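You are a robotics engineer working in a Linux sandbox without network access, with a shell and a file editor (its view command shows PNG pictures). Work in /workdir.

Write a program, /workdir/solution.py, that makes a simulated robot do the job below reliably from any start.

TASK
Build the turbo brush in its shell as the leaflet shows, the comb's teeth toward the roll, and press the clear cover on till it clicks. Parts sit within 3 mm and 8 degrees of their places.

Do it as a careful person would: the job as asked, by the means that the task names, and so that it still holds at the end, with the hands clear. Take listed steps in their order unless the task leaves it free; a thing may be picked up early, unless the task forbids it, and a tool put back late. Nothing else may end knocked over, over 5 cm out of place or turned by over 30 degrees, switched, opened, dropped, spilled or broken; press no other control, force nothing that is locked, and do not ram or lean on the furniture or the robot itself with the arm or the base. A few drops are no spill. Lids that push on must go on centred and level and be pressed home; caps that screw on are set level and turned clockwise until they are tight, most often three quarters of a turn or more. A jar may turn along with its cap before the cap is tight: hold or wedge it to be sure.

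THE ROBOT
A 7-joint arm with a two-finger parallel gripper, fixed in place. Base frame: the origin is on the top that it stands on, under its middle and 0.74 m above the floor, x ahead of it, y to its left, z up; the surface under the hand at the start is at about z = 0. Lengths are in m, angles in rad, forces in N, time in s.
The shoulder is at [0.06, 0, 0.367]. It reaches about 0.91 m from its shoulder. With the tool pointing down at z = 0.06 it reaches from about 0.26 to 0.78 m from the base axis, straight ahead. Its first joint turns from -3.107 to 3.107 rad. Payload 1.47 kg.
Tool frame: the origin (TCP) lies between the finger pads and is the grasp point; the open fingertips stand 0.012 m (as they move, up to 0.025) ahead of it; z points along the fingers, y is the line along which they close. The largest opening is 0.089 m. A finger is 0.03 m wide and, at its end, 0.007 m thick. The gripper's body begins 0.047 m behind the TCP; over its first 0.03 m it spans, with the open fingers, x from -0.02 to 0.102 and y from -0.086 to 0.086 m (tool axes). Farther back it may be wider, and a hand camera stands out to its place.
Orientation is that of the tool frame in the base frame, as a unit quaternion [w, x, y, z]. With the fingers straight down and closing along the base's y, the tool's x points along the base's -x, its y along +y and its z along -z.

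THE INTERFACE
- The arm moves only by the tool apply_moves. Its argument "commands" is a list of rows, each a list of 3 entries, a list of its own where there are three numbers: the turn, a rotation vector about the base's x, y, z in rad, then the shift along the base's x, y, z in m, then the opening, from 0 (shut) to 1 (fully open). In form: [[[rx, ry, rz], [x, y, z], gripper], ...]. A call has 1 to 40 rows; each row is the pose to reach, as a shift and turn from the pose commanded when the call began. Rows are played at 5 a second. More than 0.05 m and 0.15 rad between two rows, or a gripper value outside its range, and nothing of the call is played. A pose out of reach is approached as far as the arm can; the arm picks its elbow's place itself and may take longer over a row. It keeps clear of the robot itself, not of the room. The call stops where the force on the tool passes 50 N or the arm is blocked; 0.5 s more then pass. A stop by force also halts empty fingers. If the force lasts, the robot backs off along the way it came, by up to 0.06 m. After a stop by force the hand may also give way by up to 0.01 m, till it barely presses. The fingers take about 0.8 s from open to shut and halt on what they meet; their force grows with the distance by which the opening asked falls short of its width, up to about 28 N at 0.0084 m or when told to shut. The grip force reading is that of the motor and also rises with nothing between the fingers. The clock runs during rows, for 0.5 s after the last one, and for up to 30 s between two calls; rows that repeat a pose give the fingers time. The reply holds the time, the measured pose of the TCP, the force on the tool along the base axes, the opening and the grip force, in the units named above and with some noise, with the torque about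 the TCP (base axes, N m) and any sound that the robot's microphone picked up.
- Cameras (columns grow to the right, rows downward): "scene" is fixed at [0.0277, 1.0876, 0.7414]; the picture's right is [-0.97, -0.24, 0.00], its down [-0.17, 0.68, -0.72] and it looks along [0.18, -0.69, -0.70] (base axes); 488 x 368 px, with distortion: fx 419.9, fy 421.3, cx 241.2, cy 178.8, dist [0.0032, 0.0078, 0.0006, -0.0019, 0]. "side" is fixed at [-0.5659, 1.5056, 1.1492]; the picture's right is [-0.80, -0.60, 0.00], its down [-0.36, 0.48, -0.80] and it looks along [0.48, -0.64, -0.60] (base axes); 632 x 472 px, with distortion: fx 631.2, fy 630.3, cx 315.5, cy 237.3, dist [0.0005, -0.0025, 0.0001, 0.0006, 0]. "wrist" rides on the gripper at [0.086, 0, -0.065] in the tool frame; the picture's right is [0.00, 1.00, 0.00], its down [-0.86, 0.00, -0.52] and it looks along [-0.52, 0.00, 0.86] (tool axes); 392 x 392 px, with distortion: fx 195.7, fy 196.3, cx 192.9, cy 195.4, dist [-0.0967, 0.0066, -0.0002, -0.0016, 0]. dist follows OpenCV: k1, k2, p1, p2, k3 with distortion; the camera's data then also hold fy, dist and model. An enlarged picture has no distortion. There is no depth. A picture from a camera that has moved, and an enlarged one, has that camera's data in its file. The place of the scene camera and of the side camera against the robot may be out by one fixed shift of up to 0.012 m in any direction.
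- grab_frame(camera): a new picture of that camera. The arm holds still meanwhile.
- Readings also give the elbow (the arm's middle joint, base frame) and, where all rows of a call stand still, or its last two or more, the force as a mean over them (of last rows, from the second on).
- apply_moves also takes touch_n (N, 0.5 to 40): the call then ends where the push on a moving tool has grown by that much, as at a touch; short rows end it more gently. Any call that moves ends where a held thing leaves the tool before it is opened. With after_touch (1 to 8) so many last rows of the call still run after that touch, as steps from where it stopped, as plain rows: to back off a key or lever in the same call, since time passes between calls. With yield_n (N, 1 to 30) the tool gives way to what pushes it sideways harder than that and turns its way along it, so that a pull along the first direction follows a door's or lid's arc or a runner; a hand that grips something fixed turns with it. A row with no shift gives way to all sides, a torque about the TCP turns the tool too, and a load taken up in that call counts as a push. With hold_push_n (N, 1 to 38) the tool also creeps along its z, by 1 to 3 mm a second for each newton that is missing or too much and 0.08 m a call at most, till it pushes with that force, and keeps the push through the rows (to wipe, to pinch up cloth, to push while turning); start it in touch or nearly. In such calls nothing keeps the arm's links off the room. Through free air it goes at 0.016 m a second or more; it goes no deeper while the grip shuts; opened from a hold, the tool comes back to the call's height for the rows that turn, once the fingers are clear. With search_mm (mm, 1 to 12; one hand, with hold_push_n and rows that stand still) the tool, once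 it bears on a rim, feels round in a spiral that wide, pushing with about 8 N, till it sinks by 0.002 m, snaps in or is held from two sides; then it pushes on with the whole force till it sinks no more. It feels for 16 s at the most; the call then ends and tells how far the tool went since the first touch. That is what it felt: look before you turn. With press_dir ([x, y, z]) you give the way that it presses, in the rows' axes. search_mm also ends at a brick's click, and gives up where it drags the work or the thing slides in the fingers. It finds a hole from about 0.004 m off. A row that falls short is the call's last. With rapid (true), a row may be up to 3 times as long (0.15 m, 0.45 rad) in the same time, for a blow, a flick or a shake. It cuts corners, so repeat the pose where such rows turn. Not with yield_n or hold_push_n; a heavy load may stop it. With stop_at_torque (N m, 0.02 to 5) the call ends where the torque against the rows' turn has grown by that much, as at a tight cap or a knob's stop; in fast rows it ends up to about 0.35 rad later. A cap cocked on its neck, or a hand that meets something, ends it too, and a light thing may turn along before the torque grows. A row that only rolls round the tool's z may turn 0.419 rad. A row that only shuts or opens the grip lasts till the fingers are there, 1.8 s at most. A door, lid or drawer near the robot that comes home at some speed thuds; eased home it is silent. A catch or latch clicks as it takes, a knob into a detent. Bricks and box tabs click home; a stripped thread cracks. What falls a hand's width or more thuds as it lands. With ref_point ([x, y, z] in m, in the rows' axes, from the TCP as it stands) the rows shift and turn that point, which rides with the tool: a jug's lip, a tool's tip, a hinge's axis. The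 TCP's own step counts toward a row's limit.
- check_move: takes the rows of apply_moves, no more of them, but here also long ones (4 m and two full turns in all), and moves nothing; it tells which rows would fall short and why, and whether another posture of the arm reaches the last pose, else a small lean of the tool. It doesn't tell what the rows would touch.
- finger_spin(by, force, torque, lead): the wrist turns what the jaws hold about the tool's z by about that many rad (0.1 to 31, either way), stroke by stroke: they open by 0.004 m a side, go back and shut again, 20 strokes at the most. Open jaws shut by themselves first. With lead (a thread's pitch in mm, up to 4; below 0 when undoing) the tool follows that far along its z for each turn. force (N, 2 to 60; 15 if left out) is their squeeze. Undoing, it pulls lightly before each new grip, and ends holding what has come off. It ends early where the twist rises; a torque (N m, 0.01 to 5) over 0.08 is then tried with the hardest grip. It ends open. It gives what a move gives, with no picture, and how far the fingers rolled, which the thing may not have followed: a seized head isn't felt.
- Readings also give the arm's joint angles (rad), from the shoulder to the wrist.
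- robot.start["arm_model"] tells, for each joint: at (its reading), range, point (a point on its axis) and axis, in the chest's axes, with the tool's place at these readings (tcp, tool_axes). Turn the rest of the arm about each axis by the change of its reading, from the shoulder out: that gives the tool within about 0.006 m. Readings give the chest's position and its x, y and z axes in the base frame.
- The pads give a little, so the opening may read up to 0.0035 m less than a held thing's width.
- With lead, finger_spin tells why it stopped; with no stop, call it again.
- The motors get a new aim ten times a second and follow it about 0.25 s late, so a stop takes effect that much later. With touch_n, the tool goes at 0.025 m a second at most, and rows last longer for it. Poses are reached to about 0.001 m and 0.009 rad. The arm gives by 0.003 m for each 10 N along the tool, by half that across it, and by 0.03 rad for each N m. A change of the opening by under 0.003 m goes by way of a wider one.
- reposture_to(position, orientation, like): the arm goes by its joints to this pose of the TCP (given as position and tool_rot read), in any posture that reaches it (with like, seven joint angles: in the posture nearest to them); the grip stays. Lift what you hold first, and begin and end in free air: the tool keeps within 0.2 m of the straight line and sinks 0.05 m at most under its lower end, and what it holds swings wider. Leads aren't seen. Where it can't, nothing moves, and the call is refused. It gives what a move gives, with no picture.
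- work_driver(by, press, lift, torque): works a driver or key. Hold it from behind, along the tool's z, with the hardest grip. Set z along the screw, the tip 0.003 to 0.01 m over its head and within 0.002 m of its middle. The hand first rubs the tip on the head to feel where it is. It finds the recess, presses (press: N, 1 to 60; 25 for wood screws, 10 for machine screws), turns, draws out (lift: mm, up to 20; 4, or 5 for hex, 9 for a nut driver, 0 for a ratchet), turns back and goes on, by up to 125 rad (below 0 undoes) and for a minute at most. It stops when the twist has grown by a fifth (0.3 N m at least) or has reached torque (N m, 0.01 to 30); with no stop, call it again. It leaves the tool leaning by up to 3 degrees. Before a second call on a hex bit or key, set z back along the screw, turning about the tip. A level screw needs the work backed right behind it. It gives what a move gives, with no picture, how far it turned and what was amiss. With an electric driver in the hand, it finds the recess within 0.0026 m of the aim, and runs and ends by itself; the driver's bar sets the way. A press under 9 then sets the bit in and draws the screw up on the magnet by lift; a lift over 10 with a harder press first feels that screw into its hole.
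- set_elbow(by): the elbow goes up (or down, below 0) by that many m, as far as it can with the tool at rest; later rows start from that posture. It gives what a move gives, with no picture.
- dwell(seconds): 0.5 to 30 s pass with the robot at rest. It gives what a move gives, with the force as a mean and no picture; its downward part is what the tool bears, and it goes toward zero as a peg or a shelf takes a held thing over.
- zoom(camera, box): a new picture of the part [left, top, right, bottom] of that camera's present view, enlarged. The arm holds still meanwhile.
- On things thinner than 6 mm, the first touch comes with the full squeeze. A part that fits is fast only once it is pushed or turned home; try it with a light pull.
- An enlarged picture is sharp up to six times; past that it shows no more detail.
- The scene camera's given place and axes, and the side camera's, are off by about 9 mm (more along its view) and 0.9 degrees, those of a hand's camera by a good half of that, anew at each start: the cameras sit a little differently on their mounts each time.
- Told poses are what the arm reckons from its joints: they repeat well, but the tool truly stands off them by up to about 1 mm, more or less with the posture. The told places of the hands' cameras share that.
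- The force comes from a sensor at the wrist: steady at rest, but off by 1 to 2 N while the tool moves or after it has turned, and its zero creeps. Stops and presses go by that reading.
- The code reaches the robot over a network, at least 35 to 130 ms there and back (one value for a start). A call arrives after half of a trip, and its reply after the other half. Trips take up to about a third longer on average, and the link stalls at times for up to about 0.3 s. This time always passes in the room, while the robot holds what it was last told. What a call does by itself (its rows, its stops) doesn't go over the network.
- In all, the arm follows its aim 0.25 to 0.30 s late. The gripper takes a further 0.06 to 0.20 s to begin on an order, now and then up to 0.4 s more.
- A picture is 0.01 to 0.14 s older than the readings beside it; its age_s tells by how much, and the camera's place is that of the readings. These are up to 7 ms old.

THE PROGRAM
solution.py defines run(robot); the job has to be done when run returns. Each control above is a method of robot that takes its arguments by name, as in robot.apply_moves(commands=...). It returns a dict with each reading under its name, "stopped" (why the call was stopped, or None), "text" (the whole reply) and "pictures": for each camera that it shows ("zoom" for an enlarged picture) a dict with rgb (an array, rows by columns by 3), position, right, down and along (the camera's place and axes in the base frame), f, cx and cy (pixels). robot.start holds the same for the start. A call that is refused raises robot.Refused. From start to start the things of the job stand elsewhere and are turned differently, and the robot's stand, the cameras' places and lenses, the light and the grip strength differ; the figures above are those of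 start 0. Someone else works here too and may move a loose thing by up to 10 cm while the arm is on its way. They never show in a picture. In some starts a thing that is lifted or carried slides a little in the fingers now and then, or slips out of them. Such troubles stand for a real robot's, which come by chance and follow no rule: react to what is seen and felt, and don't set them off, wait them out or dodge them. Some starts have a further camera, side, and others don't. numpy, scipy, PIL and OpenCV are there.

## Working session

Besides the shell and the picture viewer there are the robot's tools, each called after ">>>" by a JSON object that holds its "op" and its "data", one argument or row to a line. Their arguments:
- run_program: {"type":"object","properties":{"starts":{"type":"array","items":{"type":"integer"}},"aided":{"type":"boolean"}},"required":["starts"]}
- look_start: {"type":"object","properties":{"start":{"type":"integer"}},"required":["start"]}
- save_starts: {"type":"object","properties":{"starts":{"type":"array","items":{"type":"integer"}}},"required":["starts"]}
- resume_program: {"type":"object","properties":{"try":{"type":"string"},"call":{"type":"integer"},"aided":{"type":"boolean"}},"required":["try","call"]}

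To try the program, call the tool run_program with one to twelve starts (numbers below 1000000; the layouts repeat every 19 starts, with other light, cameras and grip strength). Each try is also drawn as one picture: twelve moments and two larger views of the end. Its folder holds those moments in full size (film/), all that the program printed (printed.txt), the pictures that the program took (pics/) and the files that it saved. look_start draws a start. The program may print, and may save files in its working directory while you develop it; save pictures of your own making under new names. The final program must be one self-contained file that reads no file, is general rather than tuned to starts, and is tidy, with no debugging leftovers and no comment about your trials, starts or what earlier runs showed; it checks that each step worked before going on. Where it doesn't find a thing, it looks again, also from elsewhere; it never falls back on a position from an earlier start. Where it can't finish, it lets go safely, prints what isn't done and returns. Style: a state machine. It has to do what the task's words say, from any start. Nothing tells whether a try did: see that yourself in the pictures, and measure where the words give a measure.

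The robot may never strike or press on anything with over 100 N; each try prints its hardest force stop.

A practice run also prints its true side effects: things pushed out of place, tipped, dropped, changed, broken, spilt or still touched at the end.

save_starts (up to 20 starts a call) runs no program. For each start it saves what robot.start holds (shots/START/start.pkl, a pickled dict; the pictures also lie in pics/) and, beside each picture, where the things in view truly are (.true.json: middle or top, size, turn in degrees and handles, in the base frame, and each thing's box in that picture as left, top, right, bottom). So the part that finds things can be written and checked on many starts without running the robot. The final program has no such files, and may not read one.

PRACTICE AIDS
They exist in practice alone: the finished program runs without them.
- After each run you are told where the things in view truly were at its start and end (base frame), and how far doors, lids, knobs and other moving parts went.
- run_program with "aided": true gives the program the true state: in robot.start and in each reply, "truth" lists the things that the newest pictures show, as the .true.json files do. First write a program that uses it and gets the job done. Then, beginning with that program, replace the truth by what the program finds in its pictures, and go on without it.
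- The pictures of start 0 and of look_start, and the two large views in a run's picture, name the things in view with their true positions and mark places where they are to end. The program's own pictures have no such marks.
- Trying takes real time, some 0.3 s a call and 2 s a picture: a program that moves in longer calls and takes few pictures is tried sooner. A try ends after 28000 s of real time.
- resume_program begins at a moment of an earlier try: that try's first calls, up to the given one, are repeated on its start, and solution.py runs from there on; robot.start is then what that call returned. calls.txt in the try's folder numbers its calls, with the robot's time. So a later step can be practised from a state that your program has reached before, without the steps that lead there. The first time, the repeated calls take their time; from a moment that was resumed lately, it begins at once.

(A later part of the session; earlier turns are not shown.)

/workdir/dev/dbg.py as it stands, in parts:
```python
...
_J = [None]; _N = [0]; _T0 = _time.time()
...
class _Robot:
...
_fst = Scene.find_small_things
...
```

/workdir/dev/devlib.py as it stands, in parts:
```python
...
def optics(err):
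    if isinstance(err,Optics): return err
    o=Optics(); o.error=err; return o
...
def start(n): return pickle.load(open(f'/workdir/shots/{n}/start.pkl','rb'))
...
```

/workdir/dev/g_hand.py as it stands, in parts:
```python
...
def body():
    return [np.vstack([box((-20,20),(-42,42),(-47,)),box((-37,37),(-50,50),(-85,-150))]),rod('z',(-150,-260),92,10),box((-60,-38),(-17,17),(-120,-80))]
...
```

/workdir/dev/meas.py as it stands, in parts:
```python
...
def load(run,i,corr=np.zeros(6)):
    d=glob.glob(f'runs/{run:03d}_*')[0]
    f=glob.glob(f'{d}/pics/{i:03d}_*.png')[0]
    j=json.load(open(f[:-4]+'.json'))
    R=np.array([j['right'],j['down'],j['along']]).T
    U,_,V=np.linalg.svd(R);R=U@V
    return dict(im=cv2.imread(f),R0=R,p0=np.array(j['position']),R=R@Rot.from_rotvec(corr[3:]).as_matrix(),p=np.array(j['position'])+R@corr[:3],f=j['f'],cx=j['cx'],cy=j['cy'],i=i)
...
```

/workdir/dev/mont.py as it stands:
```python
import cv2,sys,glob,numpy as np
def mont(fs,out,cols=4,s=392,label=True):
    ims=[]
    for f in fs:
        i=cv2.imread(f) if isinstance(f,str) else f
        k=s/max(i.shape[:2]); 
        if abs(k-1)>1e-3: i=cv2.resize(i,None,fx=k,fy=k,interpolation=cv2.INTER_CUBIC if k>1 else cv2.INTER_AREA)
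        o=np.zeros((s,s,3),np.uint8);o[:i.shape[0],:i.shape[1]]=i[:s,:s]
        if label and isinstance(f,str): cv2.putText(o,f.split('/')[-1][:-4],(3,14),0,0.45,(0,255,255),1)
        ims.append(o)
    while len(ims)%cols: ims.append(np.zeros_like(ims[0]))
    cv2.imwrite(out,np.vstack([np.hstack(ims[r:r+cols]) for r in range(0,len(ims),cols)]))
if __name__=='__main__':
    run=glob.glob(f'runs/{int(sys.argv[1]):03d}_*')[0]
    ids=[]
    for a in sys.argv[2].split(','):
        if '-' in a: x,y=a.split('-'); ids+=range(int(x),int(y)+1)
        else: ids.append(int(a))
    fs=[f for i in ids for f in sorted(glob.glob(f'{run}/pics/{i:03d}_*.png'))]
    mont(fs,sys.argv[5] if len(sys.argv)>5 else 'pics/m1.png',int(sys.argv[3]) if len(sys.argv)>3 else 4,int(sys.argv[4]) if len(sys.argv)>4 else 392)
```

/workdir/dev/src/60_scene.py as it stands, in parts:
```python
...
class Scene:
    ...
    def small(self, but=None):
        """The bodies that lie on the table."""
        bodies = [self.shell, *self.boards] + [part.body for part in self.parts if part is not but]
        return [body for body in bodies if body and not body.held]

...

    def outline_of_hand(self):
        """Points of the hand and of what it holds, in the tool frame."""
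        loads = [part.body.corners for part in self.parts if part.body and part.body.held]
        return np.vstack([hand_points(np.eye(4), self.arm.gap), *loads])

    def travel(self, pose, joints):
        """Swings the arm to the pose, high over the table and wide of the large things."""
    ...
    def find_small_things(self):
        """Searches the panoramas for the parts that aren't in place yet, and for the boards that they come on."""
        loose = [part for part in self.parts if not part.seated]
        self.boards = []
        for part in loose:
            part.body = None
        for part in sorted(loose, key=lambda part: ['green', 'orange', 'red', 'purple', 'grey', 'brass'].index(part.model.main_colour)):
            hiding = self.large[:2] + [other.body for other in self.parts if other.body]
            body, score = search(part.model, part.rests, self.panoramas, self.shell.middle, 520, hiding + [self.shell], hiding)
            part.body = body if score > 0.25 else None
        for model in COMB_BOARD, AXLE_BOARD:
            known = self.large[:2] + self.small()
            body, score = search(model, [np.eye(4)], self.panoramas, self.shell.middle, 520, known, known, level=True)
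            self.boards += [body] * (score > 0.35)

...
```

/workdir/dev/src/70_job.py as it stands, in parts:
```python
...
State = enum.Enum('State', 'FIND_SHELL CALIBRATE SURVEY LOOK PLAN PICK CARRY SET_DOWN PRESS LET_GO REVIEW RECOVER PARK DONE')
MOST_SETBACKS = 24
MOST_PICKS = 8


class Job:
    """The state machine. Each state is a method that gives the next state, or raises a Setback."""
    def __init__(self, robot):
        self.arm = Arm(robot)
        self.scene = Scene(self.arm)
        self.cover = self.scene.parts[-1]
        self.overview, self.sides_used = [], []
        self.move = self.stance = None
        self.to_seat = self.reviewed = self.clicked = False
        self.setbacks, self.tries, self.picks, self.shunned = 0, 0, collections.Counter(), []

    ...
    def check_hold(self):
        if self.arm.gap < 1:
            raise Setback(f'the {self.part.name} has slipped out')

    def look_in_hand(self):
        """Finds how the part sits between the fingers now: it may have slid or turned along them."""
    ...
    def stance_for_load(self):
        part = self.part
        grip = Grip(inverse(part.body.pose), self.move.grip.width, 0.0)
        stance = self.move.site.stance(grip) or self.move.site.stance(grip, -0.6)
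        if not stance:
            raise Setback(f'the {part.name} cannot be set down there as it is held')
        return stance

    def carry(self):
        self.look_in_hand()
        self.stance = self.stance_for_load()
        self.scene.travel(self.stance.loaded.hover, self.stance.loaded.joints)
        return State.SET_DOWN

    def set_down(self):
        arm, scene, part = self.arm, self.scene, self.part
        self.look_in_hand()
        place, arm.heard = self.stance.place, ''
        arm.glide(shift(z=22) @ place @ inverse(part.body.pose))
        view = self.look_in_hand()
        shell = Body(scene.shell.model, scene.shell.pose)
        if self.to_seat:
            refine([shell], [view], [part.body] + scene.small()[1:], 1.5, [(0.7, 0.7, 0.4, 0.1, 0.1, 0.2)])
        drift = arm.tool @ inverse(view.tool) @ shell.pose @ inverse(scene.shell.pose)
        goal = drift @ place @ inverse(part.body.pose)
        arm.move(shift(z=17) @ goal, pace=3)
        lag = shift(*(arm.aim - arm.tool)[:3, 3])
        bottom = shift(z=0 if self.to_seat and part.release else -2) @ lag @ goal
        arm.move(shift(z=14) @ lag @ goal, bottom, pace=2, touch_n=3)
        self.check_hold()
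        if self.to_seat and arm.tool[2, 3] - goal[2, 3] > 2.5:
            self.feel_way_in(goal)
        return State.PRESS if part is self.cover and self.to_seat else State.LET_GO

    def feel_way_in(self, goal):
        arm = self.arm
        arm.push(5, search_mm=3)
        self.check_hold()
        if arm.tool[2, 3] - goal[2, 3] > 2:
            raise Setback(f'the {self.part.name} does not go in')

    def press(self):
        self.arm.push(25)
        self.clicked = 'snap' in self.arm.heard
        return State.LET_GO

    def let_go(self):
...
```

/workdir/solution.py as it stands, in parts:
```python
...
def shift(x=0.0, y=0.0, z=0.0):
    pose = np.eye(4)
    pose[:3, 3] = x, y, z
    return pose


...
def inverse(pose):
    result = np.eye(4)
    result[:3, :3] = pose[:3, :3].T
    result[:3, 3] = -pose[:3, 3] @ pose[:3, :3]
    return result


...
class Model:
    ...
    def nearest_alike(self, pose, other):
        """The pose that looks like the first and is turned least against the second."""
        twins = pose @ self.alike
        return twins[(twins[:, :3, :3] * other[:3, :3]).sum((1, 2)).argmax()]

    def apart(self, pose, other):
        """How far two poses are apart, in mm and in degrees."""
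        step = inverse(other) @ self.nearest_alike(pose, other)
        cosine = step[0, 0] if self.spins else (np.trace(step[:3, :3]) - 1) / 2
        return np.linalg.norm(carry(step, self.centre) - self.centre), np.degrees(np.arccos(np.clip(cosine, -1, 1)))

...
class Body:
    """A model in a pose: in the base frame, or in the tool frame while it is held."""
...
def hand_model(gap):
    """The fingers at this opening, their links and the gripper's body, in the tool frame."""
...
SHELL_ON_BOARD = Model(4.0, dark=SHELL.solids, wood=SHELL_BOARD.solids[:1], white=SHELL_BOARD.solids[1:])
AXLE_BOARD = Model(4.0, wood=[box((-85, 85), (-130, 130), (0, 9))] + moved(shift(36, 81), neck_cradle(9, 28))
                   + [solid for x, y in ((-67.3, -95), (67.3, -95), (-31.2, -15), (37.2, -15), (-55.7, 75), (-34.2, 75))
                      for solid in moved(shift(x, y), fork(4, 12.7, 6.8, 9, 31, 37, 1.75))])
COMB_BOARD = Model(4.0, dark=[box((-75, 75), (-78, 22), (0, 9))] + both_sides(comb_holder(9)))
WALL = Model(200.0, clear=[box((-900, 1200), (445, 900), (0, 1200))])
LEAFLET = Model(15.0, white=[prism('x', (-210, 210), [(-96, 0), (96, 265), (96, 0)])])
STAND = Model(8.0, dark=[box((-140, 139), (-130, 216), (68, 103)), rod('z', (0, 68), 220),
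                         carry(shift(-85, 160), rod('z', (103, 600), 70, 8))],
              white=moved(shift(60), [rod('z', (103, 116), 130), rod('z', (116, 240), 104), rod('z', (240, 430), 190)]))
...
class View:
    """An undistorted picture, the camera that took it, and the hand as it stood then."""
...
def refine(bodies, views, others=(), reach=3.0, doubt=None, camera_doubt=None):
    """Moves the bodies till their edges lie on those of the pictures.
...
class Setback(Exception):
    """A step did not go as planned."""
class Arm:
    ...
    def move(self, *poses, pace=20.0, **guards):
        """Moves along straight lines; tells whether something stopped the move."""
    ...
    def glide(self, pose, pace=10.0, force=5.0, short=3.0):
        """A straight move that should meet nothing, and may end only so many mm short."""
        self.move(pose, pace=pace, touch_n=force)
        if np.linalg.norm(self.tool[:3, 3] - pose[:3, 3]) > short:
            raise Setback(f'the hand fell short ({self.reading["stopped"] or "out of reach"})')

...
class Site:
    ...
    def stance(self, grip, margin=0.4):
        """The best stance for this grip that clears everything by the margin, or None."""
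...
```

```bash
cd /workdir/dev; cat dbg.py mk.sh ov.py devlib.py t_plan.py; ls /workdir /workdir/dev; ls /workdir/start0/pics
```

```text
# ------------------------------------------------------------------ dev only
import time as _time, pickle as _pickle, traceback as _tb
np.set_printoptions(suppress=True, precision=2, linewidth=220)
_J = [None]; _N = [0]; _T0 = _time.time()
def _rel(pose):
    sh = _J[0].scene.shell
    p = pose if sh is None else inverse(sh.pose) @ pose
    return untwist(p) * [1, 1, 1, 57.3, 57.3, 57.3]
def _log(*a): print(f'[{_N[0]} t{_J[0].arm.reading["time"]:.0f} r{_time.time()-_T0:.0f}]', *a, flush=True)
class _Robot:
    def __init__(s, r): s._r = r; s.start = r.start; s.Refused = r.Refused; s.truth = None
    def __getattr__(s, name):
        f = getattr(s._r, name)
        def g(**k):
            _N[0] += 1
            r = f(**k)
            if 'truth' in r: s.truth = r['truth']
            if name in ('apply_moves', 'reposture_to') and _J[0] and (VERBOSE or r['stopped'] or 'heard' in r['text']):
                sh = _J[0].scene.shell; P = np.eye(4) if sh is None else inverse(sh.pose)
                _log('   ', name[:5], {a: b for a, b in k.items() if a not in ('commands', 'position', 'orientation', 'like', 'press_dir')}, carry(P, 1e3 * np.array(r['position'])), 'F', P[:3, :3] @ r['force'], 'T', P[:3, :3] @ r['wrist_torque'], round(r['finger_gap'] * 1e3, 1), (r['stopped'] or '')[:70], [l for l in r['text'].splitlines() if l.startswith('heard')] or '')
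                if 'search_mm' in k: print(r['text'][:600])
            return r
        return g
VERBOSE = False
def _wrap_state(name):
    f = getattr(Job, name)
    def g(self):
        global VERBOSE
        VERBOSE = name in _VERB
        if name in ('look', 'survey'): _pickle.dump(_snapshot(self), open(f'job{_N[0]}.pkl', 'wb'))
        p = self.part
        r = f(self)
        extra = ''
        if name == 'calibrate': extra = f'shell {untwist(self.scene.shell.pose)*[1,1,1,57.3,57.3,57.3]} err {untwist(self.arm.optics.error)*[1,1,1,1e3,1e3,1e3]}'
        if name == 'survey': extra = ' '.join(f'{q.name[-5:]} {_rel(q.body.pose)[:3].round() if q.body else None}' for q in self.scene.parts if not q.seated) + f' boards {[_rel(b.pose)[:2].round() for b in self.scene.boards]}'
        if name in ('look', 'let_go') and p.body: extra = f'{_rel(p.body.pose)} off seat {np.round(p.model.apart(p.body.pose, self.scene.seat(p)), 1)}'
        if name == 'review': extra = ' '.join(str(np.round(q.model.apart(q.body.pose, self.scene.seat(q)), 1)) for q in self.scene.parts[:-1])
        if name == 'plan' and self.move: m = self.move; extra = f'cost {m.cost:.1f} w {m.grip.width} seat {self.to_seat} grip {untwist(m.grip.pose)[:3]} lean {np.degrees(np.arccos(-m.pick.tool[2,2])):.0f} {np.degrees(np.arccos(-m.site.stance(m.grip).tool[2,2])):.0f}'
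        _log(name.upper(), p.name[-12:] if p else '', extra, _S[:] or '', '->', r.name); _S.clear()
        return r
    setattr(Job, name, g)
_VERB = ('set_down', 'press'); _S = []
def _snapshot(j):
    return dict(err=j.arm.optics.error, table=j.arm.optics.table, shell=j.scene.shell.pose, large=[b.pose for b in j.scene.large], boards=[(b.model is COMB_BOARD, b.pose) for b in j.scene.boards], parts=[(p.seated, p.body and p.body.pose) for p in j.scene.parts])
for _s in State:
    if _s is not State.DONE: _wrap_state(_s.name.lower())
_K = [0]
def _overlay(tag, view, bodies, others=()):
    k = 2 if view.size[0] < 600 else 1
    im = cv2.resize((255 * (view.image[..., ::-1] / 255) ** 0.7).astype(np.uint8), None, fx=k, fy=k, interpolation=cv2.INTER_CUBIC)
    for n, b in enumerate(bodies):
        for u, v in (view.edges_of(b, [o for o in [*bodies, *others] if o is not b])[1] + 0.5) * k - 0.5:
            cv2.circle(im, (int(u * 16), int(v * 16)), 14, [(0, 0, 255), (0, 255, 0), (255, 0, 255), (0, 255, 255), (255, 255, 0)][n % 5], -1, cv2.LINE_AA, 4)
    _K[0] += 1; cv2.imwrite(f'o{_N[0]:03d}_{_K[0]}_{tag}.jpg', im)
_like = likeness; _depth = [0]
def _top(f, tag):
    def g(*a, **k):
        _depth[0] += 1
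        try: r = f(*a, **k)
        finally: _depth[0] -= 1
        if not _depth[0]:
            body, sc, views = (r[0], r[1], a[2]) if tag == 'search' else (a[0], r, a[1])
            _S.append(f'{tag[:3]} {sc:.2f}')
            if body and views[0].size[0] < 600:
                for v in views: _overlay(tag, v, [body])
        return r
    return g
likeness, settle, search = _top(likeness, 'like'), _top(settle, 'settle'), _top(search, 'search')
_lih = Job.look_in_hand
def _lih2(self):
    before = self.part.body.pose
    try: return _lih(self)
    finally: _S.append(f'hand {(untwist(inverse(before) @ self.part.body.pose) * [1,1,1,57.3,57.3,57.3]).round(1)}')
Job.look_in_hand = _lih2
_fst = Scene.find_small_things
def _fst2(self):
    _fst(self)
    for v in self.panoramas: _overlay('survey', v, self.small() + self.large[1:2])
Scene.find_small_things = _fst2
def run(robot):
    r = _Robot(robot); j = Job(r); _J[0] = j
    j.run()
#!/bin/bash
cd /workdir/dev; cat src/*.py "$@" > ../solution.py; python -c "import ast;ast.parse(open('/workdir/solution.py').read())" && wc -l ../solution.py
import sys,glob
sys.path.insert(0,'/workdir/dev')
from mont import mont
d=glob.glob(f'/workdir/runs/{sys.argv[1]}*')[0]; fs=[]
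for a in sys.argv[2].split(','):
    x,y=(a.split('-')*2)[:2]
    fs+=[f for f in sorted(glob.glob(d+'/o*.jpg'),key=lambda f:int(f.split('/')[-1].split('_')[1])) if int(x)<=int(f.split('/')[-1][1:].split('_')[0])<=int(y)]
mont(fs,'/workdir/pics/m1.png',int(sys.argv[3]) if len(sys.argv)>3 else 4,int(sys.argv[4]) if len(sys.argv)>4 else 392); print(len(fs))
import glob,json,pickle,sys,time
for f in sorted(glob.glob('/workdir/dev/src/*.py')): exec(compile(open(f).read(),f,'exec'))
from mont import mont
np.set_printoptions(suppress=True,precision=2,linewidth=200)
MOUNT=shift(86.3,0,-65); MOUNT[:3,:3]=np.array([[0,1,0],[-0.8559,0,-0.5172],[-0.5172,0,0.8559]]).T
MOUNT[:3,:3]=Rotation.from_matrix(MOUNT[:3,:3]).as_matrix()
def rundir(run): return glob.glob(f'/workdir/runs/{run:03d}_*')[0] if isinstance(run,int) else f'/workdir/runs/{run[0]:03d}_start{run[1]}'
def surveyrun(n): return (15 if n==5 else 16 if n<10 else 17,n)
def zooms(run): return [int(f.split('/')[-1].split('_')[0]) for f in sorted(glob.glob(rundir(run)+'/pics/*zoom.png'))]
def pic(run,i):
    f=glob.glob(f'{rundir(run)}/pics/{i:03d}_*.png')[0]
    j=json.load(open(f[:-4]+'.json')); j['rgb']=cv2.imread(f)[...,::-1].copy(); return j
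def optics(err):
    if isinstance(err,Optics): return err
    o=Optics(); o.error=err; return o
def mkview(run,i,err,hand=None):
    p=pic(run,i); v=View(p,optics(err),told_camera(p)@inverse(MOUNT),hand); v.i=i; return v
def draw(view,bodies,others=(),k=2,gamma=0.6,col=None):
    im=(255*(view.image[...,::-1]/255)**gamma).astype(np.uint8); im=cv2.resize(im,None,fx=k,fy=k,interpolation=cv2.INTER_CUBIC)
    for n,b in enumerate(bodies):
        _,px,_,_=view.edges_of(b,[o for o in [*bodies,*others] if o is not b])
        for u,v in (px+0.5)*k-0.5: cv2.circle(im,(int(round(u*16)),int(round(v*16))),12,col or [(0,0,255),(0,255,0),(255,0,255),(0,255,255),(255,255,0)][n%5],-1,cv2.LINE_AA,4)
    return im
def fit_shape(fn,P,step,sets,fixed=(),iters=(1.0,0.7,0.5,0.4,0.3),sig=1.0,free_cam=False,verbose=True):
    """sets: list of (pose, held, views, others). fits the parameters P and the poses"""
    P=dict(P); names=[k for k in P if k not in fixed]; poses=[s[0].copy() for s in sets]; P0=dict(P)
    errs=[]
    for s in sets:
        if not any(s[2][0].camera_error is e for e in errs): errs.append(s[2][0].camera_error)
    for width in iters:
        m=Model(step,**fn(**P)); V=m.corners
        dV=np.stack([(np.vstack([s for ss in fn(**{**P,k:P[k]+0.01}).values() for s in ss])-V)/0.01 for k in names],-1)
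        # express each edge point by two corners of one solid
        E=m.edges; D=np.zeros((len(E),3,len(names))); done=np.zeros(len(E),bool); o=0
        for s in m.solids:
            rel=s[None]-E[:,None,0]; t=(rel*E[:,None,1]).sum(2); on=np.linalg.norm(rel-t[...,None]*E[:,None,1],axis=2)<1e-5
            sup=((rel*E[:,None,2]).sum(2).max(1)<1e-3)&((rel*E[:,None,3]).sum(2).max(1)<1e-3)
            ta=np.where(on&(t<0),t,-1e9); tb=np.where(on&(t>0),t,1e9); a=ta.argmax(1); b=tb.argmin(1); ta=ta.max(1); tb=tb.min(1)
            ok=(ta>-1e8)&(tb<1e8)&~done&sup; w=(tb/(tb-ta))[:,None,None]
            D[ok]=(w*dV[o+a]+(1-w)*dV[o+b])[ok]; done|=ok; o+=len(s)
        from scipy.spatial import cKDTree
        tree=cKDTree(E[:,0]); n=len(names); N=n+6*len(sets)+6*len(errs); rows=[]
        for si,(s,pose) in enumerate(zip(sets,poses)):
            b=Body(m,pose,s[1]); ei=[e is s[2][0].camera_error for e in errs].index(True)
            for v in s[2]:
                t=edge_terms(v,b,list(s[3]),width*1.5)
                if not t: continue
                pts=carry(inverse(b.pose_in(v)),v.edges_of(b,list(s[3]))[0]); idx=tree.query(pts)[1]
                R=np.zeros((len(pts),N)); R[:,:n]=np.einsum('ni,nik->nk',t[0][:,:3],D[idx]); R[:,n+6*si:n+6*si+6]=t[0][:,:6]
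                k=n+6*len(sets)+6*ei; R[:,k:k+6]=t[0][:,6:]
                rows.append((R,*t[1:]))
        R,off,cl,blur=(np.concatenate(c) for c in zip(*rows))
        stiff=np.r_[np.full(n,sig**-2),np.tile([.01,.01,.01,30,30,30],len(sets)),np.tile([.05,.05,.05,3e3,3e3,3e3] if free_cam else [1e9]*3+[1e14]*3,len(errs))]
        x=np.zeros(N); tot=np.zeros(N); tot[:n]=[P[k]-P0[k] for k in names]
        for spread in np.geomspace(width/1.5,width/4,8):
            sg=np.hypot(spread,blur*0.8); M=cl*np.exp(-0.5*((off-(R@x)[:,None])/sg[:,None])**2); M*=(step/8/sg**2/(M.sum(1)+0.25))[:,None]
            H=(R.T*M.sum(1))@R+np.diag(stiff); x=np.linalg.solve(H,R.T@(M*off).sum(1)-stiff*tot)
        for k,d in zip(names,x): P[k]+=d
        poses=[p@twist(x[n+6*i:n+6*i+6]) for i,p in enumerate(poses)]
        for i,e in enumerate(errs): e[:]=e@twist(x[n+6*len(sets)+6*i:][:6])
    sd=np.sqrt(np.diag(np.linalg.inv(H)))
    if verbose: print(', '.join(f'{k}={P[k]:.2f}(±{s:.2f},{P[k]-P0[k]:+.1f})' for k,s in zip(names,sd)))
    return P,poses
def truth(n):
    T={}
    for cam in ('scene','side','wrist'):
        for t in json.load(open(f'/workdir/shots/{n%19}/pics/000_{cam}.true.json'))['things']: T[(t['name'],tuple(t['centre']))]=t
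    return list(T.values())
def start(n): return pickle.load(open(f'/workdir/shots/{n}/start.pkl','rb'))
def startview(n,cam):
    p=dict(start(n)['pictures'][cam]); K=np.array([[p['f'],0,p['cx']],[0,p['fy'],p['cy']],[0,0,1]]); K2=K.copy(); K2[1,1]=p['f']
    p['rgb']=cv2.undistort(p['rgb'],K,np.array(p['dist'],float),None,K2); return View(p,Optics())
class FakeRobot:
    def __init__(s,n): s.start=start(n)
    def dwell(s,**k): return s.start
    def grab_frame(s,**k): return s.start
def fakearm(n):
    a=Arm(FakeRobot(n)); a.mount=MOUNT; return a
def survey(n):
    c=pickle.load(open('/workdir/dev/calib.pkl','rb'))[n]; r=surveyrun(n); o=optics(c['err']); z=zooms(r); k=len(z)//6*6; H=Body(hand_model(89),np.eye(4),True)
    P=[stitch([pic(r,i) for i in z[j:j+6]]) for j in range(0,k,6)]+[pic(r,i) for i in z[k:]]
    V=[View(p,o,told_camera(p)@inverse(MOUNT),H) for p in P]
    o.table=pickle.load(open('/workdir/dev/tables.pkl','rb'))[n]
    return V[:k//6],V[k//6:],c['shell']
def tpose(n,name,k=0):
    t=[t for t in truth(n) if t['name']==name]
    if len(t)<=k: return None
    return shift(*np.array(t[k]['centre'])*[1e3,1e3,0])@turn('z',t[k]['yaw'])
def best_views(V,pts,k=4):
    sc=[v.sees(pts,[]).mean()+0.01*v.focal/np.mean(v.project(pts)[1]) for v in V]
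    return [V[i] for i in np.argsort(sc)[::-1][:k]]
MODELS={'shell':SHELL,'board':SHELL_BOARD,'stand':STAND,'comb':COMB,'block1':BLOCK,'block2':BLOCK,'roll':ROLL,'turbine':TURBINE,'gear':GEAR,'neck':NECK,'cover':COVER,'comb board':COMB_BOARD,'axle board':AXLE_BOARD,'leaflet':LEAFLET}
def world(n): return {k:Body(MODELS[k],p) for k,p in pickle.load(open('/workdir/dev/poses.pkl','rb'))[n].items()}
def crop(view,body,others=(),size=300,pad=1.3,dots=True):
    px=view.project(carry(body.pose_in(view),body.model.corners))[0]; c=(px.min(0)+px.max(0))/2; h=np.ptp(px,axis=0).max()*pad/2+4; k=size/(2*h)
    M=np.array([[k,0,-k*(c[0]-h)],[0,k,-k*(c[1]-h)]]); im=cv2.warpAffine((255*(view.image[...,::-1]/255)**.7).astype(np.uint8),M,(size,size),flags=cv2.INTER_CUBIC)
    if dots:
        for u,v in view.edges_of(body,list(others))[1]@M[:,:2].T+M[:,2]: cv2.circle(im,(int(u*16),int(v*16)),12,(0,0,255),-1,cv2.LINE_AA,4)
    return im
SHOW={'table':(200,140,60),'clear':(255,170,255),'dark':(60,60,60),'grey':(255,0,0),'white':(255,255,255),'wood':(90,140,180),'brass':(0,255,255),'orange':(0,120,255),'red':(0,0,255),'purple':(200,0,130),'green':(0,170,0)}
def classes(v,mask=None):
    im=sum(v.colours[k][...,None].astype(np.float32)/255*np.float32(c) for k,c in SHOW.items())
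    if mask is not None: im*=0.5+0.5*mask[...,None]
    return im.astype(np.uint8)
from devlib import *
KEY={'first bearing block':'block1','second bearing block':'block2','comb':'comb','brush roll':'roll','gear':'gear','turbine':'turbine','hose neck':'neck','cover':'cover'}
def desc(site,g):
    s=site.stance(g); return f'lean {np.degrees(np.arccos(-s.tool[2,2])):.0f} c{s.cost:.1f} op{(s.opening-g.width)/2:.1f} q5 {s.empty.joints[4]:.1f}'
def stops_for(arm,part,S,small,large):
    g=carry(S,[(x,y,0) for x in range(-340,380,20) for y in range(-260,220,20)]); r=np.hypot(g[:,0]-60,g[:,1])
    room=np.min([b.distance(g+(0,0,5)) for b in small+large]+[large[0].distance(g+(0,0,80))],0)
    ok=(room>part.model.radius+ (25 if part.model.radius<80 else -10))&(r>260)&(r<640); g=g[ok]; c=np.abs(r[ok]-450)/100-np.minimum(room[ok],120)/40
    if not len(g): return []
    p=g[np.argmin(c)]; a=np.degrees(np.arctan2(p[1],p[0]-60))
    return [Site(arm,part,shift(*p)@turn('z',a+y)@rest,small,large) for rest in part.stable for y in range(45,360,90)]
if __name__=='__main__':
  for n in map(int,sys.argv[1:]):
    W=world(n); arm=fakearm(n); S=W['shell'].pose; large=[W['stand'],W['leaflet'],Body(WALL,S)]; out=f'== {n}\n'
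    for part in make_parts()[:int(__import__("os").environ.get("K",8))]:
        k=KEY[part.name]; t0=time.time(); line=f'  {k:8s} r{np.hypot(*(W[k].middle[:2]-(60,0))):.0f}'
        for leg in range(4):
            small=[b for j,b in W.items() if j not in (k,'stand','leaflet')]
            a=Site(arm,part,W[k].pose,small,large); g=Site(arm,part,shift(z=part.release)@S@part.seat,small,large)
            m=next_move(a,g,stops_for(arm,part,S,small,large),[])
            if not m: line+=f' NONE pick {sum(x is not None for x in a.stances.values())} place {sum(x is not None for x in g.stances.values())}'; break
            line+=f' | w{m.grip.width:.0f} g{m.grip.cost:.1f} [{desc(a,m.grip)}] -> {"seat" if m.site is g else "STOP"} [{desc(m.site,m.grip)}]'
            W[k].pose=m.site.pose
            if m.site is g: break
        W[k].pose=S@part.seat; out+=line+f' {time.time()-t0:.1f}s\n'
    print(out,end='',flush=True)
/workdir:
dev
pics
runs
shots
solution.py
start0

/workdir/dev:
c1.py
c2.py
c6.npy
c7.npy
cal1.py
cal2.py
cal3.py
calib.pkl
col1.py
col2.py
colours.pkl
dbg.py
devlib.py
e1.py
e2.py
e3.py
err10.npy
g_hand.py
g_parts.py
g_parts2.py
g_shell.py
g_shell2.py
kin0.py
lib0.py
meas.py
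mk.sh
mont.py
ov.py
p1.py
p2.py
parts.pkl
poses.pkl
s1.py
s2.py
shell.pkl
shell2.pkl
src
t_plan.py
t_search.py
t_truth.py
tables.pkl
v1.py
v2.py
x1.py
000_scene.json
000_scene.png
000_side.json
000_side.png
000_wrist.json
000_wrist.png
```

View /workdir/start0/pics/000_scene.png

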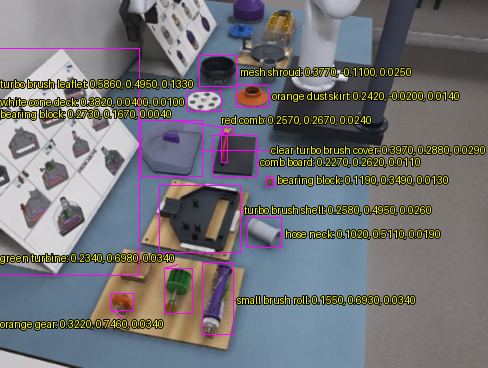

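```bash
cd /workdir; ls runs; ls runs/020*; cat runs/020*/printed.txt | cut -c1-260 | head -80; cat shots/10/pics/000_scene.true.json | python -c "
import json,sys
for t in json.load(sys.stdin)['things']: print(t)"
```

```text
002_start10
003_start10
004_start18
005_start18
006_start18
007_start10
008_start10
009_start10
010_start10
011_start10
012_start10
013_start10
014_start10
015_start5
016_start0
016_start1
016_start2
016_start3
016_start4
016_start6
016_start7
016_start8
016_start9
017_start10
017_start11
017_start12
017_start13
017_start14
017_start15
017_start16
017_start17
017_start18
018_start10
019_start10
020_start10
021_start10
calls.txt
film
film.png
job111.pkl
job176.pkl
job236.pkl
job26.pkl
job302.pkl
job351.pkl
job400.pkl
job454.pkl
job508.pkl
job58.pkl
job78.pkl
o058_1_survey.jpg
o058_2_survey.jpg
o058_3_survey.jpg
o058_4_survey.jpg
o064_5_settle.jpg
o064_6_settle.jpg
o069_7_like.jpg
o075_8_settle.jpg
o111_10_survey.jpg
o111_11_survey.jpg
o111_12_survey.jpg
o111_9_survey.jpg
o118_13_settle.jpg
o118_14_settle.jpg
o123_15_like.jpg
o129_16_settle.jpg
o132_17_settle.jpg
o135_18_settle.jpg
o141_19_settle.jpg
o144_20_settle.jpg
o147_21_settle.jpg
o153_22_settle.jpg
o156_23_settle.jpg
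o159_24_settle.jpg
o165_25_settle.jpg
o168_26_settle.jpg
o171_27_settle.jpg
o182_28_settle.jpg
o182_29_settle.jpg
o187_30_like.jpg
o193_31_settle.jpg
o196_32_settle.jpg
o199_33_settle.jpg
o205_34_settle.jpg
o207_35_like.jpg
o207_36_like.jpg
o207_37_like.jpg
o207_38_like.jpg
o207_39_like.jpg
o207_40_like.jpg
o207_41_like.jpg
o207_42_like.jpg
o207_43_like.jpg
o207_44_like.jpg
o207_45_like.jpg
o207_46_like.jpg
o207_47_settle.jpg
o207_48_settle.jpg
o207_49_like.jpg
o207_50_like.jpg
o207_51_like.jpg
o207_52_like.jpg
o207_53_like.jpg
o207_54_like.jpg
o207_55_like.jpg
o207_56_like.jpg
o207_57_like.jpg
o207_58_like.jpg
o209_59_settle.jpg
o211_60_like.jpg
o211_61_like.jpg
o211_62_like.jpg
o211_63_like.jpg
o211_64_like.jpg
o211_65_like.jpg
o211_66_like.jpg
o211_67_like.jpg
o211_68_like.jpg
o211_69_like.jpg
o211_70_like.jpg
o211_71_like.jpg
o211_72_settle.jpg
o211_73_settle.jpg
o211_74_like.jpg
o211_75_like.jpg
o211_76_like.jpg
o211_77_like.jpg
o211_78_like.jpg
o211_79_like.jpg
o211_80_like.jpg
o211_81_like.jpg
o211_82_like.jpg
o211_83_like.jpg
o214_84_settle.jpg
o217_85_settle.jpg
o223_86_settle.jpg
o228_87_settle.jpg
o231_88_settle.jpg
o242_89_settle.jpg
o242_90_settle.jpg
o242_91_search.jpg
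o242_92_search.jpg
o247_93_like.jpg
o253_94_settle.jpg
o256_95_settle.jpg
o259_96_settle.jpg
o265_97_settle.jpg
o268_98_settle.jpg
o271_99_settle.jpg
o277_100_settle.jpg
o279_101_like.jpg
o279_102_like.jpg
o279_103_like.jpg
o279_104_like.jpg
o279_105_settle.jpg
o279_106_settle.jpg
o279_107_like.jpg
o279_108_like.jpg
o279_109_like.jpg
o279_110_like.jpg
o279_111_settle.jpg
o279_112_settle.jpg
o279_113_like.jpg
o279_114_like.jpg
o279_115_like.jpg
o279_116_like.jpg
o279_117_like.jpg
o279_118_like.jpg
o279_119_like.jpg
o279_120_like.jpg
o279_121_like.jpg
o279_122_like.jpg
o279_123_like.jpg
o279_124_like.jpg
o279_125_like.jpg
o279_126_like.jpg
o282_127_settle.jpg
o285_128_settle.jpg
o291_129_settle.jpg
o294_130_settle.jpg
o297_131_settle.jpg
o308_132_settle.jpg
o308_133_settle.jpg
o313_134_like.jpg
o319_135_settle.jpg
o322_136_settle.jpg
o326_137_settle.jpg
o329_138_settle.jpg
o333_139_settle.jpg
o336_140_settle.jpg
o340_141_settle.jpg
o343_142_settle.jpg
o346_143_settle.jpg
o357_144_settle.jpg
o357_145_settle.jpg
o362_146_like.jpg
o368_147_settle.jpg
o371_148_settle.jpg
o375_149_settle.jpg
o378_150_settle.jpg
o382_151_settle.jpg
o385_152_settle.jpg
o389_153_settle.jpg
o392_154_settle.jpg
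o395_155_settle.jpg
o406_156_settle.jpg
o406_157_settle.jpg
o411_158_like.jpg
o417_159_settle.jpg
o420_160_settle.jpg
o424_161_settle.jpg
o427_162_settle.jpg
o430_163_settle.jpg
o436_164_settle.jpg
o439_165_settle.jpg
o443_166_settle.jpg
o446_167_settle.jpg
o449_168_settle.jpg
o460_169_settle.jpg
o460_170_settle.jpg
o465_171_like.jpg
o471_172_settle.jpg
o474_173_settle.jpg
o477_174_settle.jpg
o483_175_settle.jpg
o486_176_settle.jpg
o490_177_settle.jpg
o493_178_settle.jpg
o497_179_settle.jpg
o500_180_settle.jpg
o503_181_settle.jpg
o514_182_settle.jpg
o514_183_settle.jpg
pics
printed.txt
solution.py
[11 t7 r11] FIND_SHELL earing block  ['sea 0.67', 'set 0.70'] -> CALIBRATE
[26 t27 r26] CALIBRATE earing block shell [ 461.77   96.93    0.05   -0.01    0.03 -135.3 ] err [ 1.37 -0.96  3.45 -7.06 -6.35  8.53]  -> SURVEY
[58 t46 r71] SURVEY earing block block [  36. -182.    1.] block [142. -75.  10.] comb [194. -24.  17.]  roll [-218. -111.   34.] gear [-280.   55.   33.] rbine [-228.  -31.   33.]  neck [-115.  102.   20.] cover [248. 119.  -0.] boards [array([198., -25.]), a
[64 t77 r86] LOOK earing block [  36.83 -181.43    0.57    1.04    0.33  -88.18] off seat [171.4  88.2] ['set 0.76'] -> PLAN
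[64 t77 r86] PLAN earing block cost 0.3 w 8 seat True grip [-0.   -0.   41.37] lean 1 0  -> PICK
[73 t93 r97] PICK earing block  ['lik 0.84'] -> CARRY
[76 t97 r102] CARRY earing block  ['set 0.75', 'hand [-0.   0.7 -0.3 -0.3 -0.8  0.2]'] -> SET_DOWN
SET_DOWN: the first bearing block has slipped out
[78 t98 r104] RECOVER earing block  ['hand [0. 0. 0. 0. 0. 0.]'] -> SURVEY
[79 t98 r104]     repos {} [-67.23 -46.32 127.12] F [ 2.07 -4.02  0.5 ] T [ 0.59  0.33 -0.01] 0.0 the held thing left the tool; the commanded pose is now the measured o 
[111 t117 r147] SURVEY earing block block [143. -76.   5.] block [-71. -66.  26.] comb [196. -21.  10.]  roll [-218. -111.   33.] gear [-281.   54.   32.] rbine [-228.  -31.   32.]  neck [-115.  101.   18.] cover [248. 119.  -2.] boards [array([197., -25.]), a
[118 t145 r165] LOOK earing block [144.14 -74.08   9.91   0.09  -0.35 -93.46] off seat [213.3  86.5] ['set 0.86'] -> PLAN
[118 t145 r177] PLAN earing block cost 1.8 w 8 seat True grip [-0.   -0.   42.37] lean 0 0  -> PICK
[127 t177 r205] PICK earing block  ['lik 0.84'] -> CARRY
[130 t184 r217] CARRY earing block  ['set 0.77', 'hand [ 0.2 -0.8 -1.4 -0.4  0.5  0.1]'] -> SET_DOWN
[133 t185 r222]     apply {'touch_n': 5.0} [-67.09 -46.58  79.12] F [ 0.   0.  -0.2] T [0. 0. 0.] 8.2  
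[136 t189 r227]     apply {} [-67.37 -45.73  74.52] F [ 0.07 -0.21 -0.3 ] T [0.03 0.01 0.  ] 8.2  
[137 t190 r229]     apply {'touch_n': 3} [-66.73 -46.93  72.32] F [-0.07  0.21  0.4 ] T [-0.02  0.02  0.  ] 8.2 stopped in row 4: the force on the tool changed by as much as was aske 
[138 t192 r265]     apply {'hold_push_n': 5, 'search_mm': 3} [-63.83 -46.42  72.22] F [-0.57  1.13  5.4 ] T [ 0.01 -0.02 -0.  ] 8.2  
time: 208.9
position: [0.4745, 0.1748, 0.0723]
tool_rot: [-0.002, 0.395, 0.919, 0.008]
force: [1.2, -0.4, 5.4]
mean force: [0.04, -0.15, 4.72]
wrist_torque: [-0.02, 0.01, 0.0]
finger_gap: 0.0082
grasp_force: 28.2
joint angles: [0.316, 0.449, 0.072, 2.32, -0.045, 0.367, -1.908]
elbow: [0.2239, 0.058, 0.6081]
joints allow a turn about the tool's z of: [5.76, -1.92]
the tool went since the first touch: [-0.002, -0.0024, -0.0001]
chest position: [-0.0001, 0.0002, 0.367]
chest axes: [[1.0, 0.0, 0.0001], [0.0, 1.0, 0.0], [-0.0001, 0.0, 1.0]]
SET_DOWN: the first bearing block does not go in
[139 t212 r270] RECOVER earing block  ['set 0.79', 'hand [ 0. -0. -0.  0.  0. -0.]', 'set 0.77', 'hand [ 0.   0.   0.  -0.  -0.1 -0. ]'] -> CARRY
[142 t218 r279] CARRY earing block  ['set 0.79', 'hand [-0.  -0.  -0.1  0.2  0.1  0.1]'] -> SET_DOWN
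[145 t219 r285]     apply {'touch_n': 5.0} [-67.66 -45.45  79.22] F [ 0.28 -0.14  0.1 ] T [0.01 0.04 0.  ] 8.2  
[148 t223 r289]     apply {} [-67.58 -47.08  74.52] F [-0.    0.14 -0.3 ] T [-0.03 -0.01 -0.  ] 8.2  
[149 t224 r291]     apply {'touch_n': 3} [-66.31 -46.93  72.52] F [-0.07 -0.21  0.7 ] T [0.01 0.01 0.  ] 8.2 stopped in row 4: the force on the tool changed by as much as was aske 
[150 t225 r326]     apply {'hold_push_n': 5, 'search_mm': 3} [-68.16 -42.83  70.92] F [-0.07  0.78  3.8 ] T [-0.    0.01  0.  ] 8.2  
time: 242.5
position: [0.4801, 0.1753, 0.071]
tool_rot: [0.002, 0.927, -0.376, 0.001]
force: [0.6, -0.5, 3.8]
mean force: [0.01, -0.12, 4.8]
wrist_torque: [0.01, -0.01, 0.0]
finger_gap: 0.0082
grasp_force: 28.1
joint angles: [0.407, 0.464, -0.01, 2.29, 0.0, 0.391, 1.171]
elbow: [0.224, 0.0699, 0.6061]
joints allow a turn about the tool's z of: [2.618, -5.061]
the tool went since the first touch: [0.0039, -0.0019, -0.0013]
chest position: [-0.0001, 0.0002, 0.367]
chest axes: [[1.0, 0.0, 0.0001], [0.0, 1.0, 0.0], [-0.0001, 0.0, 1.0]]
SET_DOWN: the first bearing block does not go in
[151 t246 r331] RECOVER earing block  ['set 0.78', 'hand [-0.   0.3  0.1  0.4  0.   0. ]', 'set 0.80', 'hand [ 0.  -0.3 -0.1 -0.5 -0.1  0.1]'] -> CARRY
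[154 t248 r335] CARRY earing block  ['set 0.78', 'hand [ 0.  -0.1 -0.2  0.2 -0.  -0. ]'] -> SET_DOWN
[157 t249 r340]     apply {'touch_n': 5.0} [-67.87 -45.24  79.02] F [ 0.   0.  -0.1] T [0.01 0.01 0.  ] 8.2  
[160 t253 r344]     apply {} [-66.87 -46.93  74.42] F [-0.21  0.21 -0.2 ] T [-0.04 -0.04  0.01] 8.2  
[161 t254 r346]     apply {'touch_n': 3} [-66.59 -47.35  72.52] F [0.14 0.   0.7 ] T [-0.01  0.02  0.  ] 8.2 stopped in row 5: the force on the tool changed by as much as was aske 
[162 t256 r371]     apply {'hold_push_n': 5, 'search_mm': 3} [-66.9  -40.7   64.13] F [0.14 0.71 1.3 ] T [0.08 0.01 0.  ] 8.2 stopped in row 11: it sank and bears again, or is held from two sides; 
time: 268.1
position: [0.4807, 0.1729, 0.0642]
tool_rot: [0.009, 0.923, -0.385, 0.006]
force: [0.4, -0.6, 1.3]
mean force: [0.51, -1.16, 4.49]
wrist_torque: [-0.05, -0.06, 0.0]
finger_gap: 0.0082
grasp_force: 28.1
joint angles: [0.436, 0.483, -0.038, 2.283, -0.009, 0.379, 1.201]
elbow: [0.2269, 0.0749, 0.602]
joints allow a turn about the tool's z of: [2.618, -5.061]
the tool went since the first touch: [0.0043, -0.0044, -0.0078]
chest position: [-0.0001, 0.0002, 0.367]
chest axes: [[1.0, 0.0, 0.0], [0.0, 1.0, 0.0], [0.0, 0.0, 1.0]]
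stopped in row 11: it sank and bears again, or is held from t
SET_DOWN: the first bearing block does not go in
[163 t272 r377] RECOVER earing block  ['set 0.78', 'hand [ 0.   0.1  0.   0.2  0.  -0. ]', 'set 0.78', 'hand [ 0.  -0.1  0.1 -0.5 -0.1  0. ]'] -> CARRY
[166 t278 r387] CARRY earing block  ['set 0.78', 'hand [ 0.   0.1  0.1  0.3  0.  -0. ]'] -> SET_DOWN
[169 t279 r394]     apply {'touch_n': 5.0} [-178.8  -230.35   66.14] F [ 0.07 -0.21 -0.3 ] T [0.03 0.01 0.01] 8.2  
{'name': 'red comb', 'centre': [0.306, -0.026, 0.024], 'size': [0.1, 0.007, 0.03], 'yaw': -114.0, 'tilt': 0, 'foot_top_z': [0.009, 0.039], 'box': [276, 153, 292, 185]}
{'name': 'bearing block', 'centre': [0.308, 0.201, 0.013], 'size': [0.008, 0.016, 0.025], 'yaw': -43.0, 'tilt': 0, 'foot_top_z': [0.0, 0.025], 'box': [291, 241, 301, 257]}
{'name': 'bearing block', 'centre': [0.307, 0.048, 0.022], 'size': [0.008, 0.016, 0.025], 'yaw': -48.0, 'tilt': 0, 'foot_top_z': [0.009, 0.034], 'box': [282, 185, 291, 200]}
{'name': 'small brush roll', 'centre': [0.538, 0.328, 0.034], 'size': [0.148, 0.033, 0.033], 'yaw': -129.0, 'tilt': 11, 'foot_top_z': [0.015, 0.053], 'box': [119, 270, 191, 336]}
{'name': 'green turbine', 'centre': [0.601, 0.279, 0.034], 'size': [0.089, 0.043, 0.043], 'yaw': -129.0, 'tilt': 15, 'foot_top_z': [0.008, 0.06], 'box': [94, 257, 144, 303]}
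{'name': 'orange gear', 'centre': [0.698, 0.256, 0.034], 'size': [0.03, 0.034, 0.034], 'yaw': -129.0, 'tilt': 11, 'foot_top_z': [0.014, 0.054], 'box': [52, 260, 71, 283]}
{'name': 'hose neck', 'centre': [0.615, 0.106, 0.019], 'size': [0.041, 0.066, 0.041], 'yaw': -165.0, 'tilt': 149, 'foot_top_z': [-0.01, 0.049], 'box': [114, 198, 140, 237]}
{'name': 'clear turbo brush cover', 'centre': [0.37, -0.162, 0.029], 'size': [0.172, 0.136, 0.058], 'yaw': -140.0, 'tilt': 0, 'foot_top_z': [0.0, 0.058], 'box': [214, 115, 294, 172]}
{'name': 'turbo brush shell', 'centre': [0.462, 0.097, 0.026], 'size': [0.172, 0.164, 0.033], 'yaw': -135.0, 'tilt': 0, 'foot_top_z': [0.009, 0.042], 'box': [171, 186, 268, 258]}
{'name': 'turbo brush leaflet', 'centre': [0.662, -0.149, 0.133], 'size': [0.42, 0.193, 0.265], 'yaw': -134.0, 'tilt': 0, 'foot_top_z': [0.0, 0.265], 'box': [-8, 13, 216, 215]}
{'name': 'comb board', 'centre': [0.278, -0.014, 0.011], 'size': [0.15, 0.1, 0.022], 'yaw': -114.0, 'tilt': 0, 'foot_top_z': [0.0, 0.022], 'box': [263, 157, 327, 208]}
{'name': 'axle board', 'centre': [0.611, 0.269, 0.019], 'size': [0.17, 0.26, 0.037], 'yaw': -129.0, 'tilt': 0, 'foot_top_z': [0.0, 0.037], 'box': [24, 228, 211, 368]}
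```

```bash
cd /workdir/dev; cp -r src src_bak1; python - <<'E'
import re
p='src/60_scene.py'; s=open(p).read()
s=s.replace("""            part.body = body if score > 0.25 else None
""","""            part.body = body if score > 0.25 else None
        first, second = self.parts[:2]
        if first in loose and second in loose and second.body and (not first.body or self.is_on_shell(second.body)):
            first.body, second.body = second.body, first.body
""")
s=s.replace("""    def outline_of_hand(self):""","""    def is_on_shell(self, body):
        return bool(np.all(np.abs(carry(inverse(self.shell.pose), body.middle)[:2]) < 95))

    def outline_of_hand(self):""")
open(p,'w').write(s)

p='src/70_job.py'; s=open(p).read()
a=s.index("    def carry(self):"); b=s.index("    def press(self):")
s=s[:a]+'''    def carry(self):
        self.look_in_hand()
        self.stance = self.stance_for_load()
        self.scene.travel(self.stance.loaded.hover, self.stance.loaded.joints)
        self.check_hold()
        self.arm.glide(shift(z=22) @ self.stance.tool)
        self.nudges = list(NUDGES)
        return State.SET_DOWN

    def set_down(self):
        """Lowers the part by what one picture shows of it and of the shell. Where it catches, it is tried a little aside."""
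        arm, scene, part, place = self.arm, self.scene, self.part, self.stance.place
        view = self.look_in_hand()
        shell = Body(scene.shell.model, scene.shell.pose)
        if self.to_seat:
            refine([shell], [view], [part.body] + scene.small()[1:], 1.5, [(0.7, 0.7, 0.4, 0.1, 0.1, 0.2)])
        drift = arm.tool @ inverse(view.tool) @ shell.pose @ inverse(scene.shell.pose)
        held = arm.tool @ part.body.pose
        goal = drift @ part.model.nearest_alike(place, held) @ shift(self.nudges.pop(0)) @ inverse(part.body.pose)
        arm.heard = ''
        arm.glide(shift(z=19) @ goal, pace=3)
        arm.move(shift(z=0 if self.to_seat and part.release else -2) @ goal, pace=2, touch_n=3)
        self.check_hold()
        if not self.to_seat:
            return State.LET_GO
        if part is self.cover and arm.tool[2, 3] - goal[2, 3] < 4:
            return State.PRESS
        if arm.tool[2, 3] - goal[2, 3] < 2:
            self.look_in_hand()
            distance, angle = part.model.apart(arm.tool @ part.body.pose, drift @ place)
            if distance < 2 and angle < 4:
                return State.LET_GO
        if not self.nudges:
            raise Setback(f'the {part.name} does not go in')
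        arm.move(shift(z=22 + goal[2, 3] - arm.tool[2, 3]) @ arm.aim, pace=4)
        return State.SET_DOWN

'''+s[b:]
s=s.replace("MOST_PICKS = 8\n","MOST_PICKS = 8\nNUDGES = (0, 0.5, -0.5, 0, 1, -1, 1.6, -1.6)\n")
s=s.replace("self.picks, self.shunned = 0, 0, collections.Counter(), []","self.picks, self.shunned, self.nudges = 0, 0, collections.Counter(), [], []")
open(p,'w').write(s)

p='dbg.py'; s=open(p).read()
s=s.replace("""                if 'search_mm' in k: print(r['text'][:600])\n""","")
s=s[:s.index("def run(robot):")]+'''RESUME = None
def run(robot):
    import os
    r = _Robot(robot)
    if RESUME:
        import glob
        d = glob.glob(f'/workdir/runs/{RESUME[0]}*')[0]; n = int(d.split('start')[-1])
        r.start = _pickle.load(open(d + '/start.pkl', 'rb'))
    else:
        _pickle.dump({k: robot.start[k] for k in ('arm_model', 'chest position')}, open('start.pkl', 'wb'))
    j = Job(r); _J[0] = j
    if RESUME:
        z = _pickle.load(open(f'{d}/job{RESUME[1]}.pkl', 'rb')); sc = j.scene; _N[0] += RESUME[1]
        _pickle.dump(r.start, open('start.pkl', 'wb'))
        j.arm.optics.error, j.arm.optics.table, j.arm.mount = z['err'], z['table'], z['mount']; j.arm.opening = j.arm.gap
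        sc.shell = Body(SHELL_ON_BOARD, z['shell']); sc.large = [Body(m, p) for m, p in zip((STAND, LEAFLET, WALL), z['large'])]
        sc.boards = [Body(COMB_BOARD if c else AXLE_BOARD, p) for c, p in z['boards']]
        for q, (st, pose) in zip(sc.parts, z['parts']): q.seated, q.body = st, None if pose is None else Body(q.model, pose)
        for told, focal, middle, rgb, tool in _pickle.load(open(z['pans'], 'rb')):
            v = View(dict(rgb=rgb, f=focal, cx=middle[0], cy=middle[1], position=told[:3, 3] / 1e3, right=told[:3, 0], down=told[:3, 1], along=told[:3, 2]), j.arm.optics, tool, Body(hand_model(89), np.eye(4), True))
            sc.panoramas.append(v)
        _PANS[0] = z['pans']
        j.find_shell = lambda: State[RESUME[2]] if len(RESUME) > 2 else State.LOOK
    j.run()
'''
s=s.replace("return dict(err=","return dict(pans=_PANS[0], mount=j.arm.mount, err=")
s=s.replace("    _fst(self)\n","    _fst(self)\n    import os\n    _PANS[0] = f'/workdir/dev/pans/{os.getpid()}_{int(_time.time())}.pkl'\n    _pickle.dump([(v.told, v.focal, v.middle, v.image.astype(np.uint8), v.tool) for v in self.panoramas], open(_PANS[0], 'wb'))\n")
s=s.replace("_J = [None];","_J = [None]; _PANS = [None];")
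open(p,'w').write(s)
E
mkdir -p pans; cat > mk.sh <<'E'
#!/bin/bash
# mk.sh [dbg.py [RESUME-tuple]]
cd /workdir/dev; cat src/*.py $1 > ../solution.py
[ -n "$2" ] && sed -i "s/^RESUME = None/RESUME = $2/" ../solution.py
python -c "import ast;ast.parse(open('/workdir/solution.py').read())" && wc -l ../solution.py
E
./mk.sh dbg.py
```

```text
1609 ../solution.py
```

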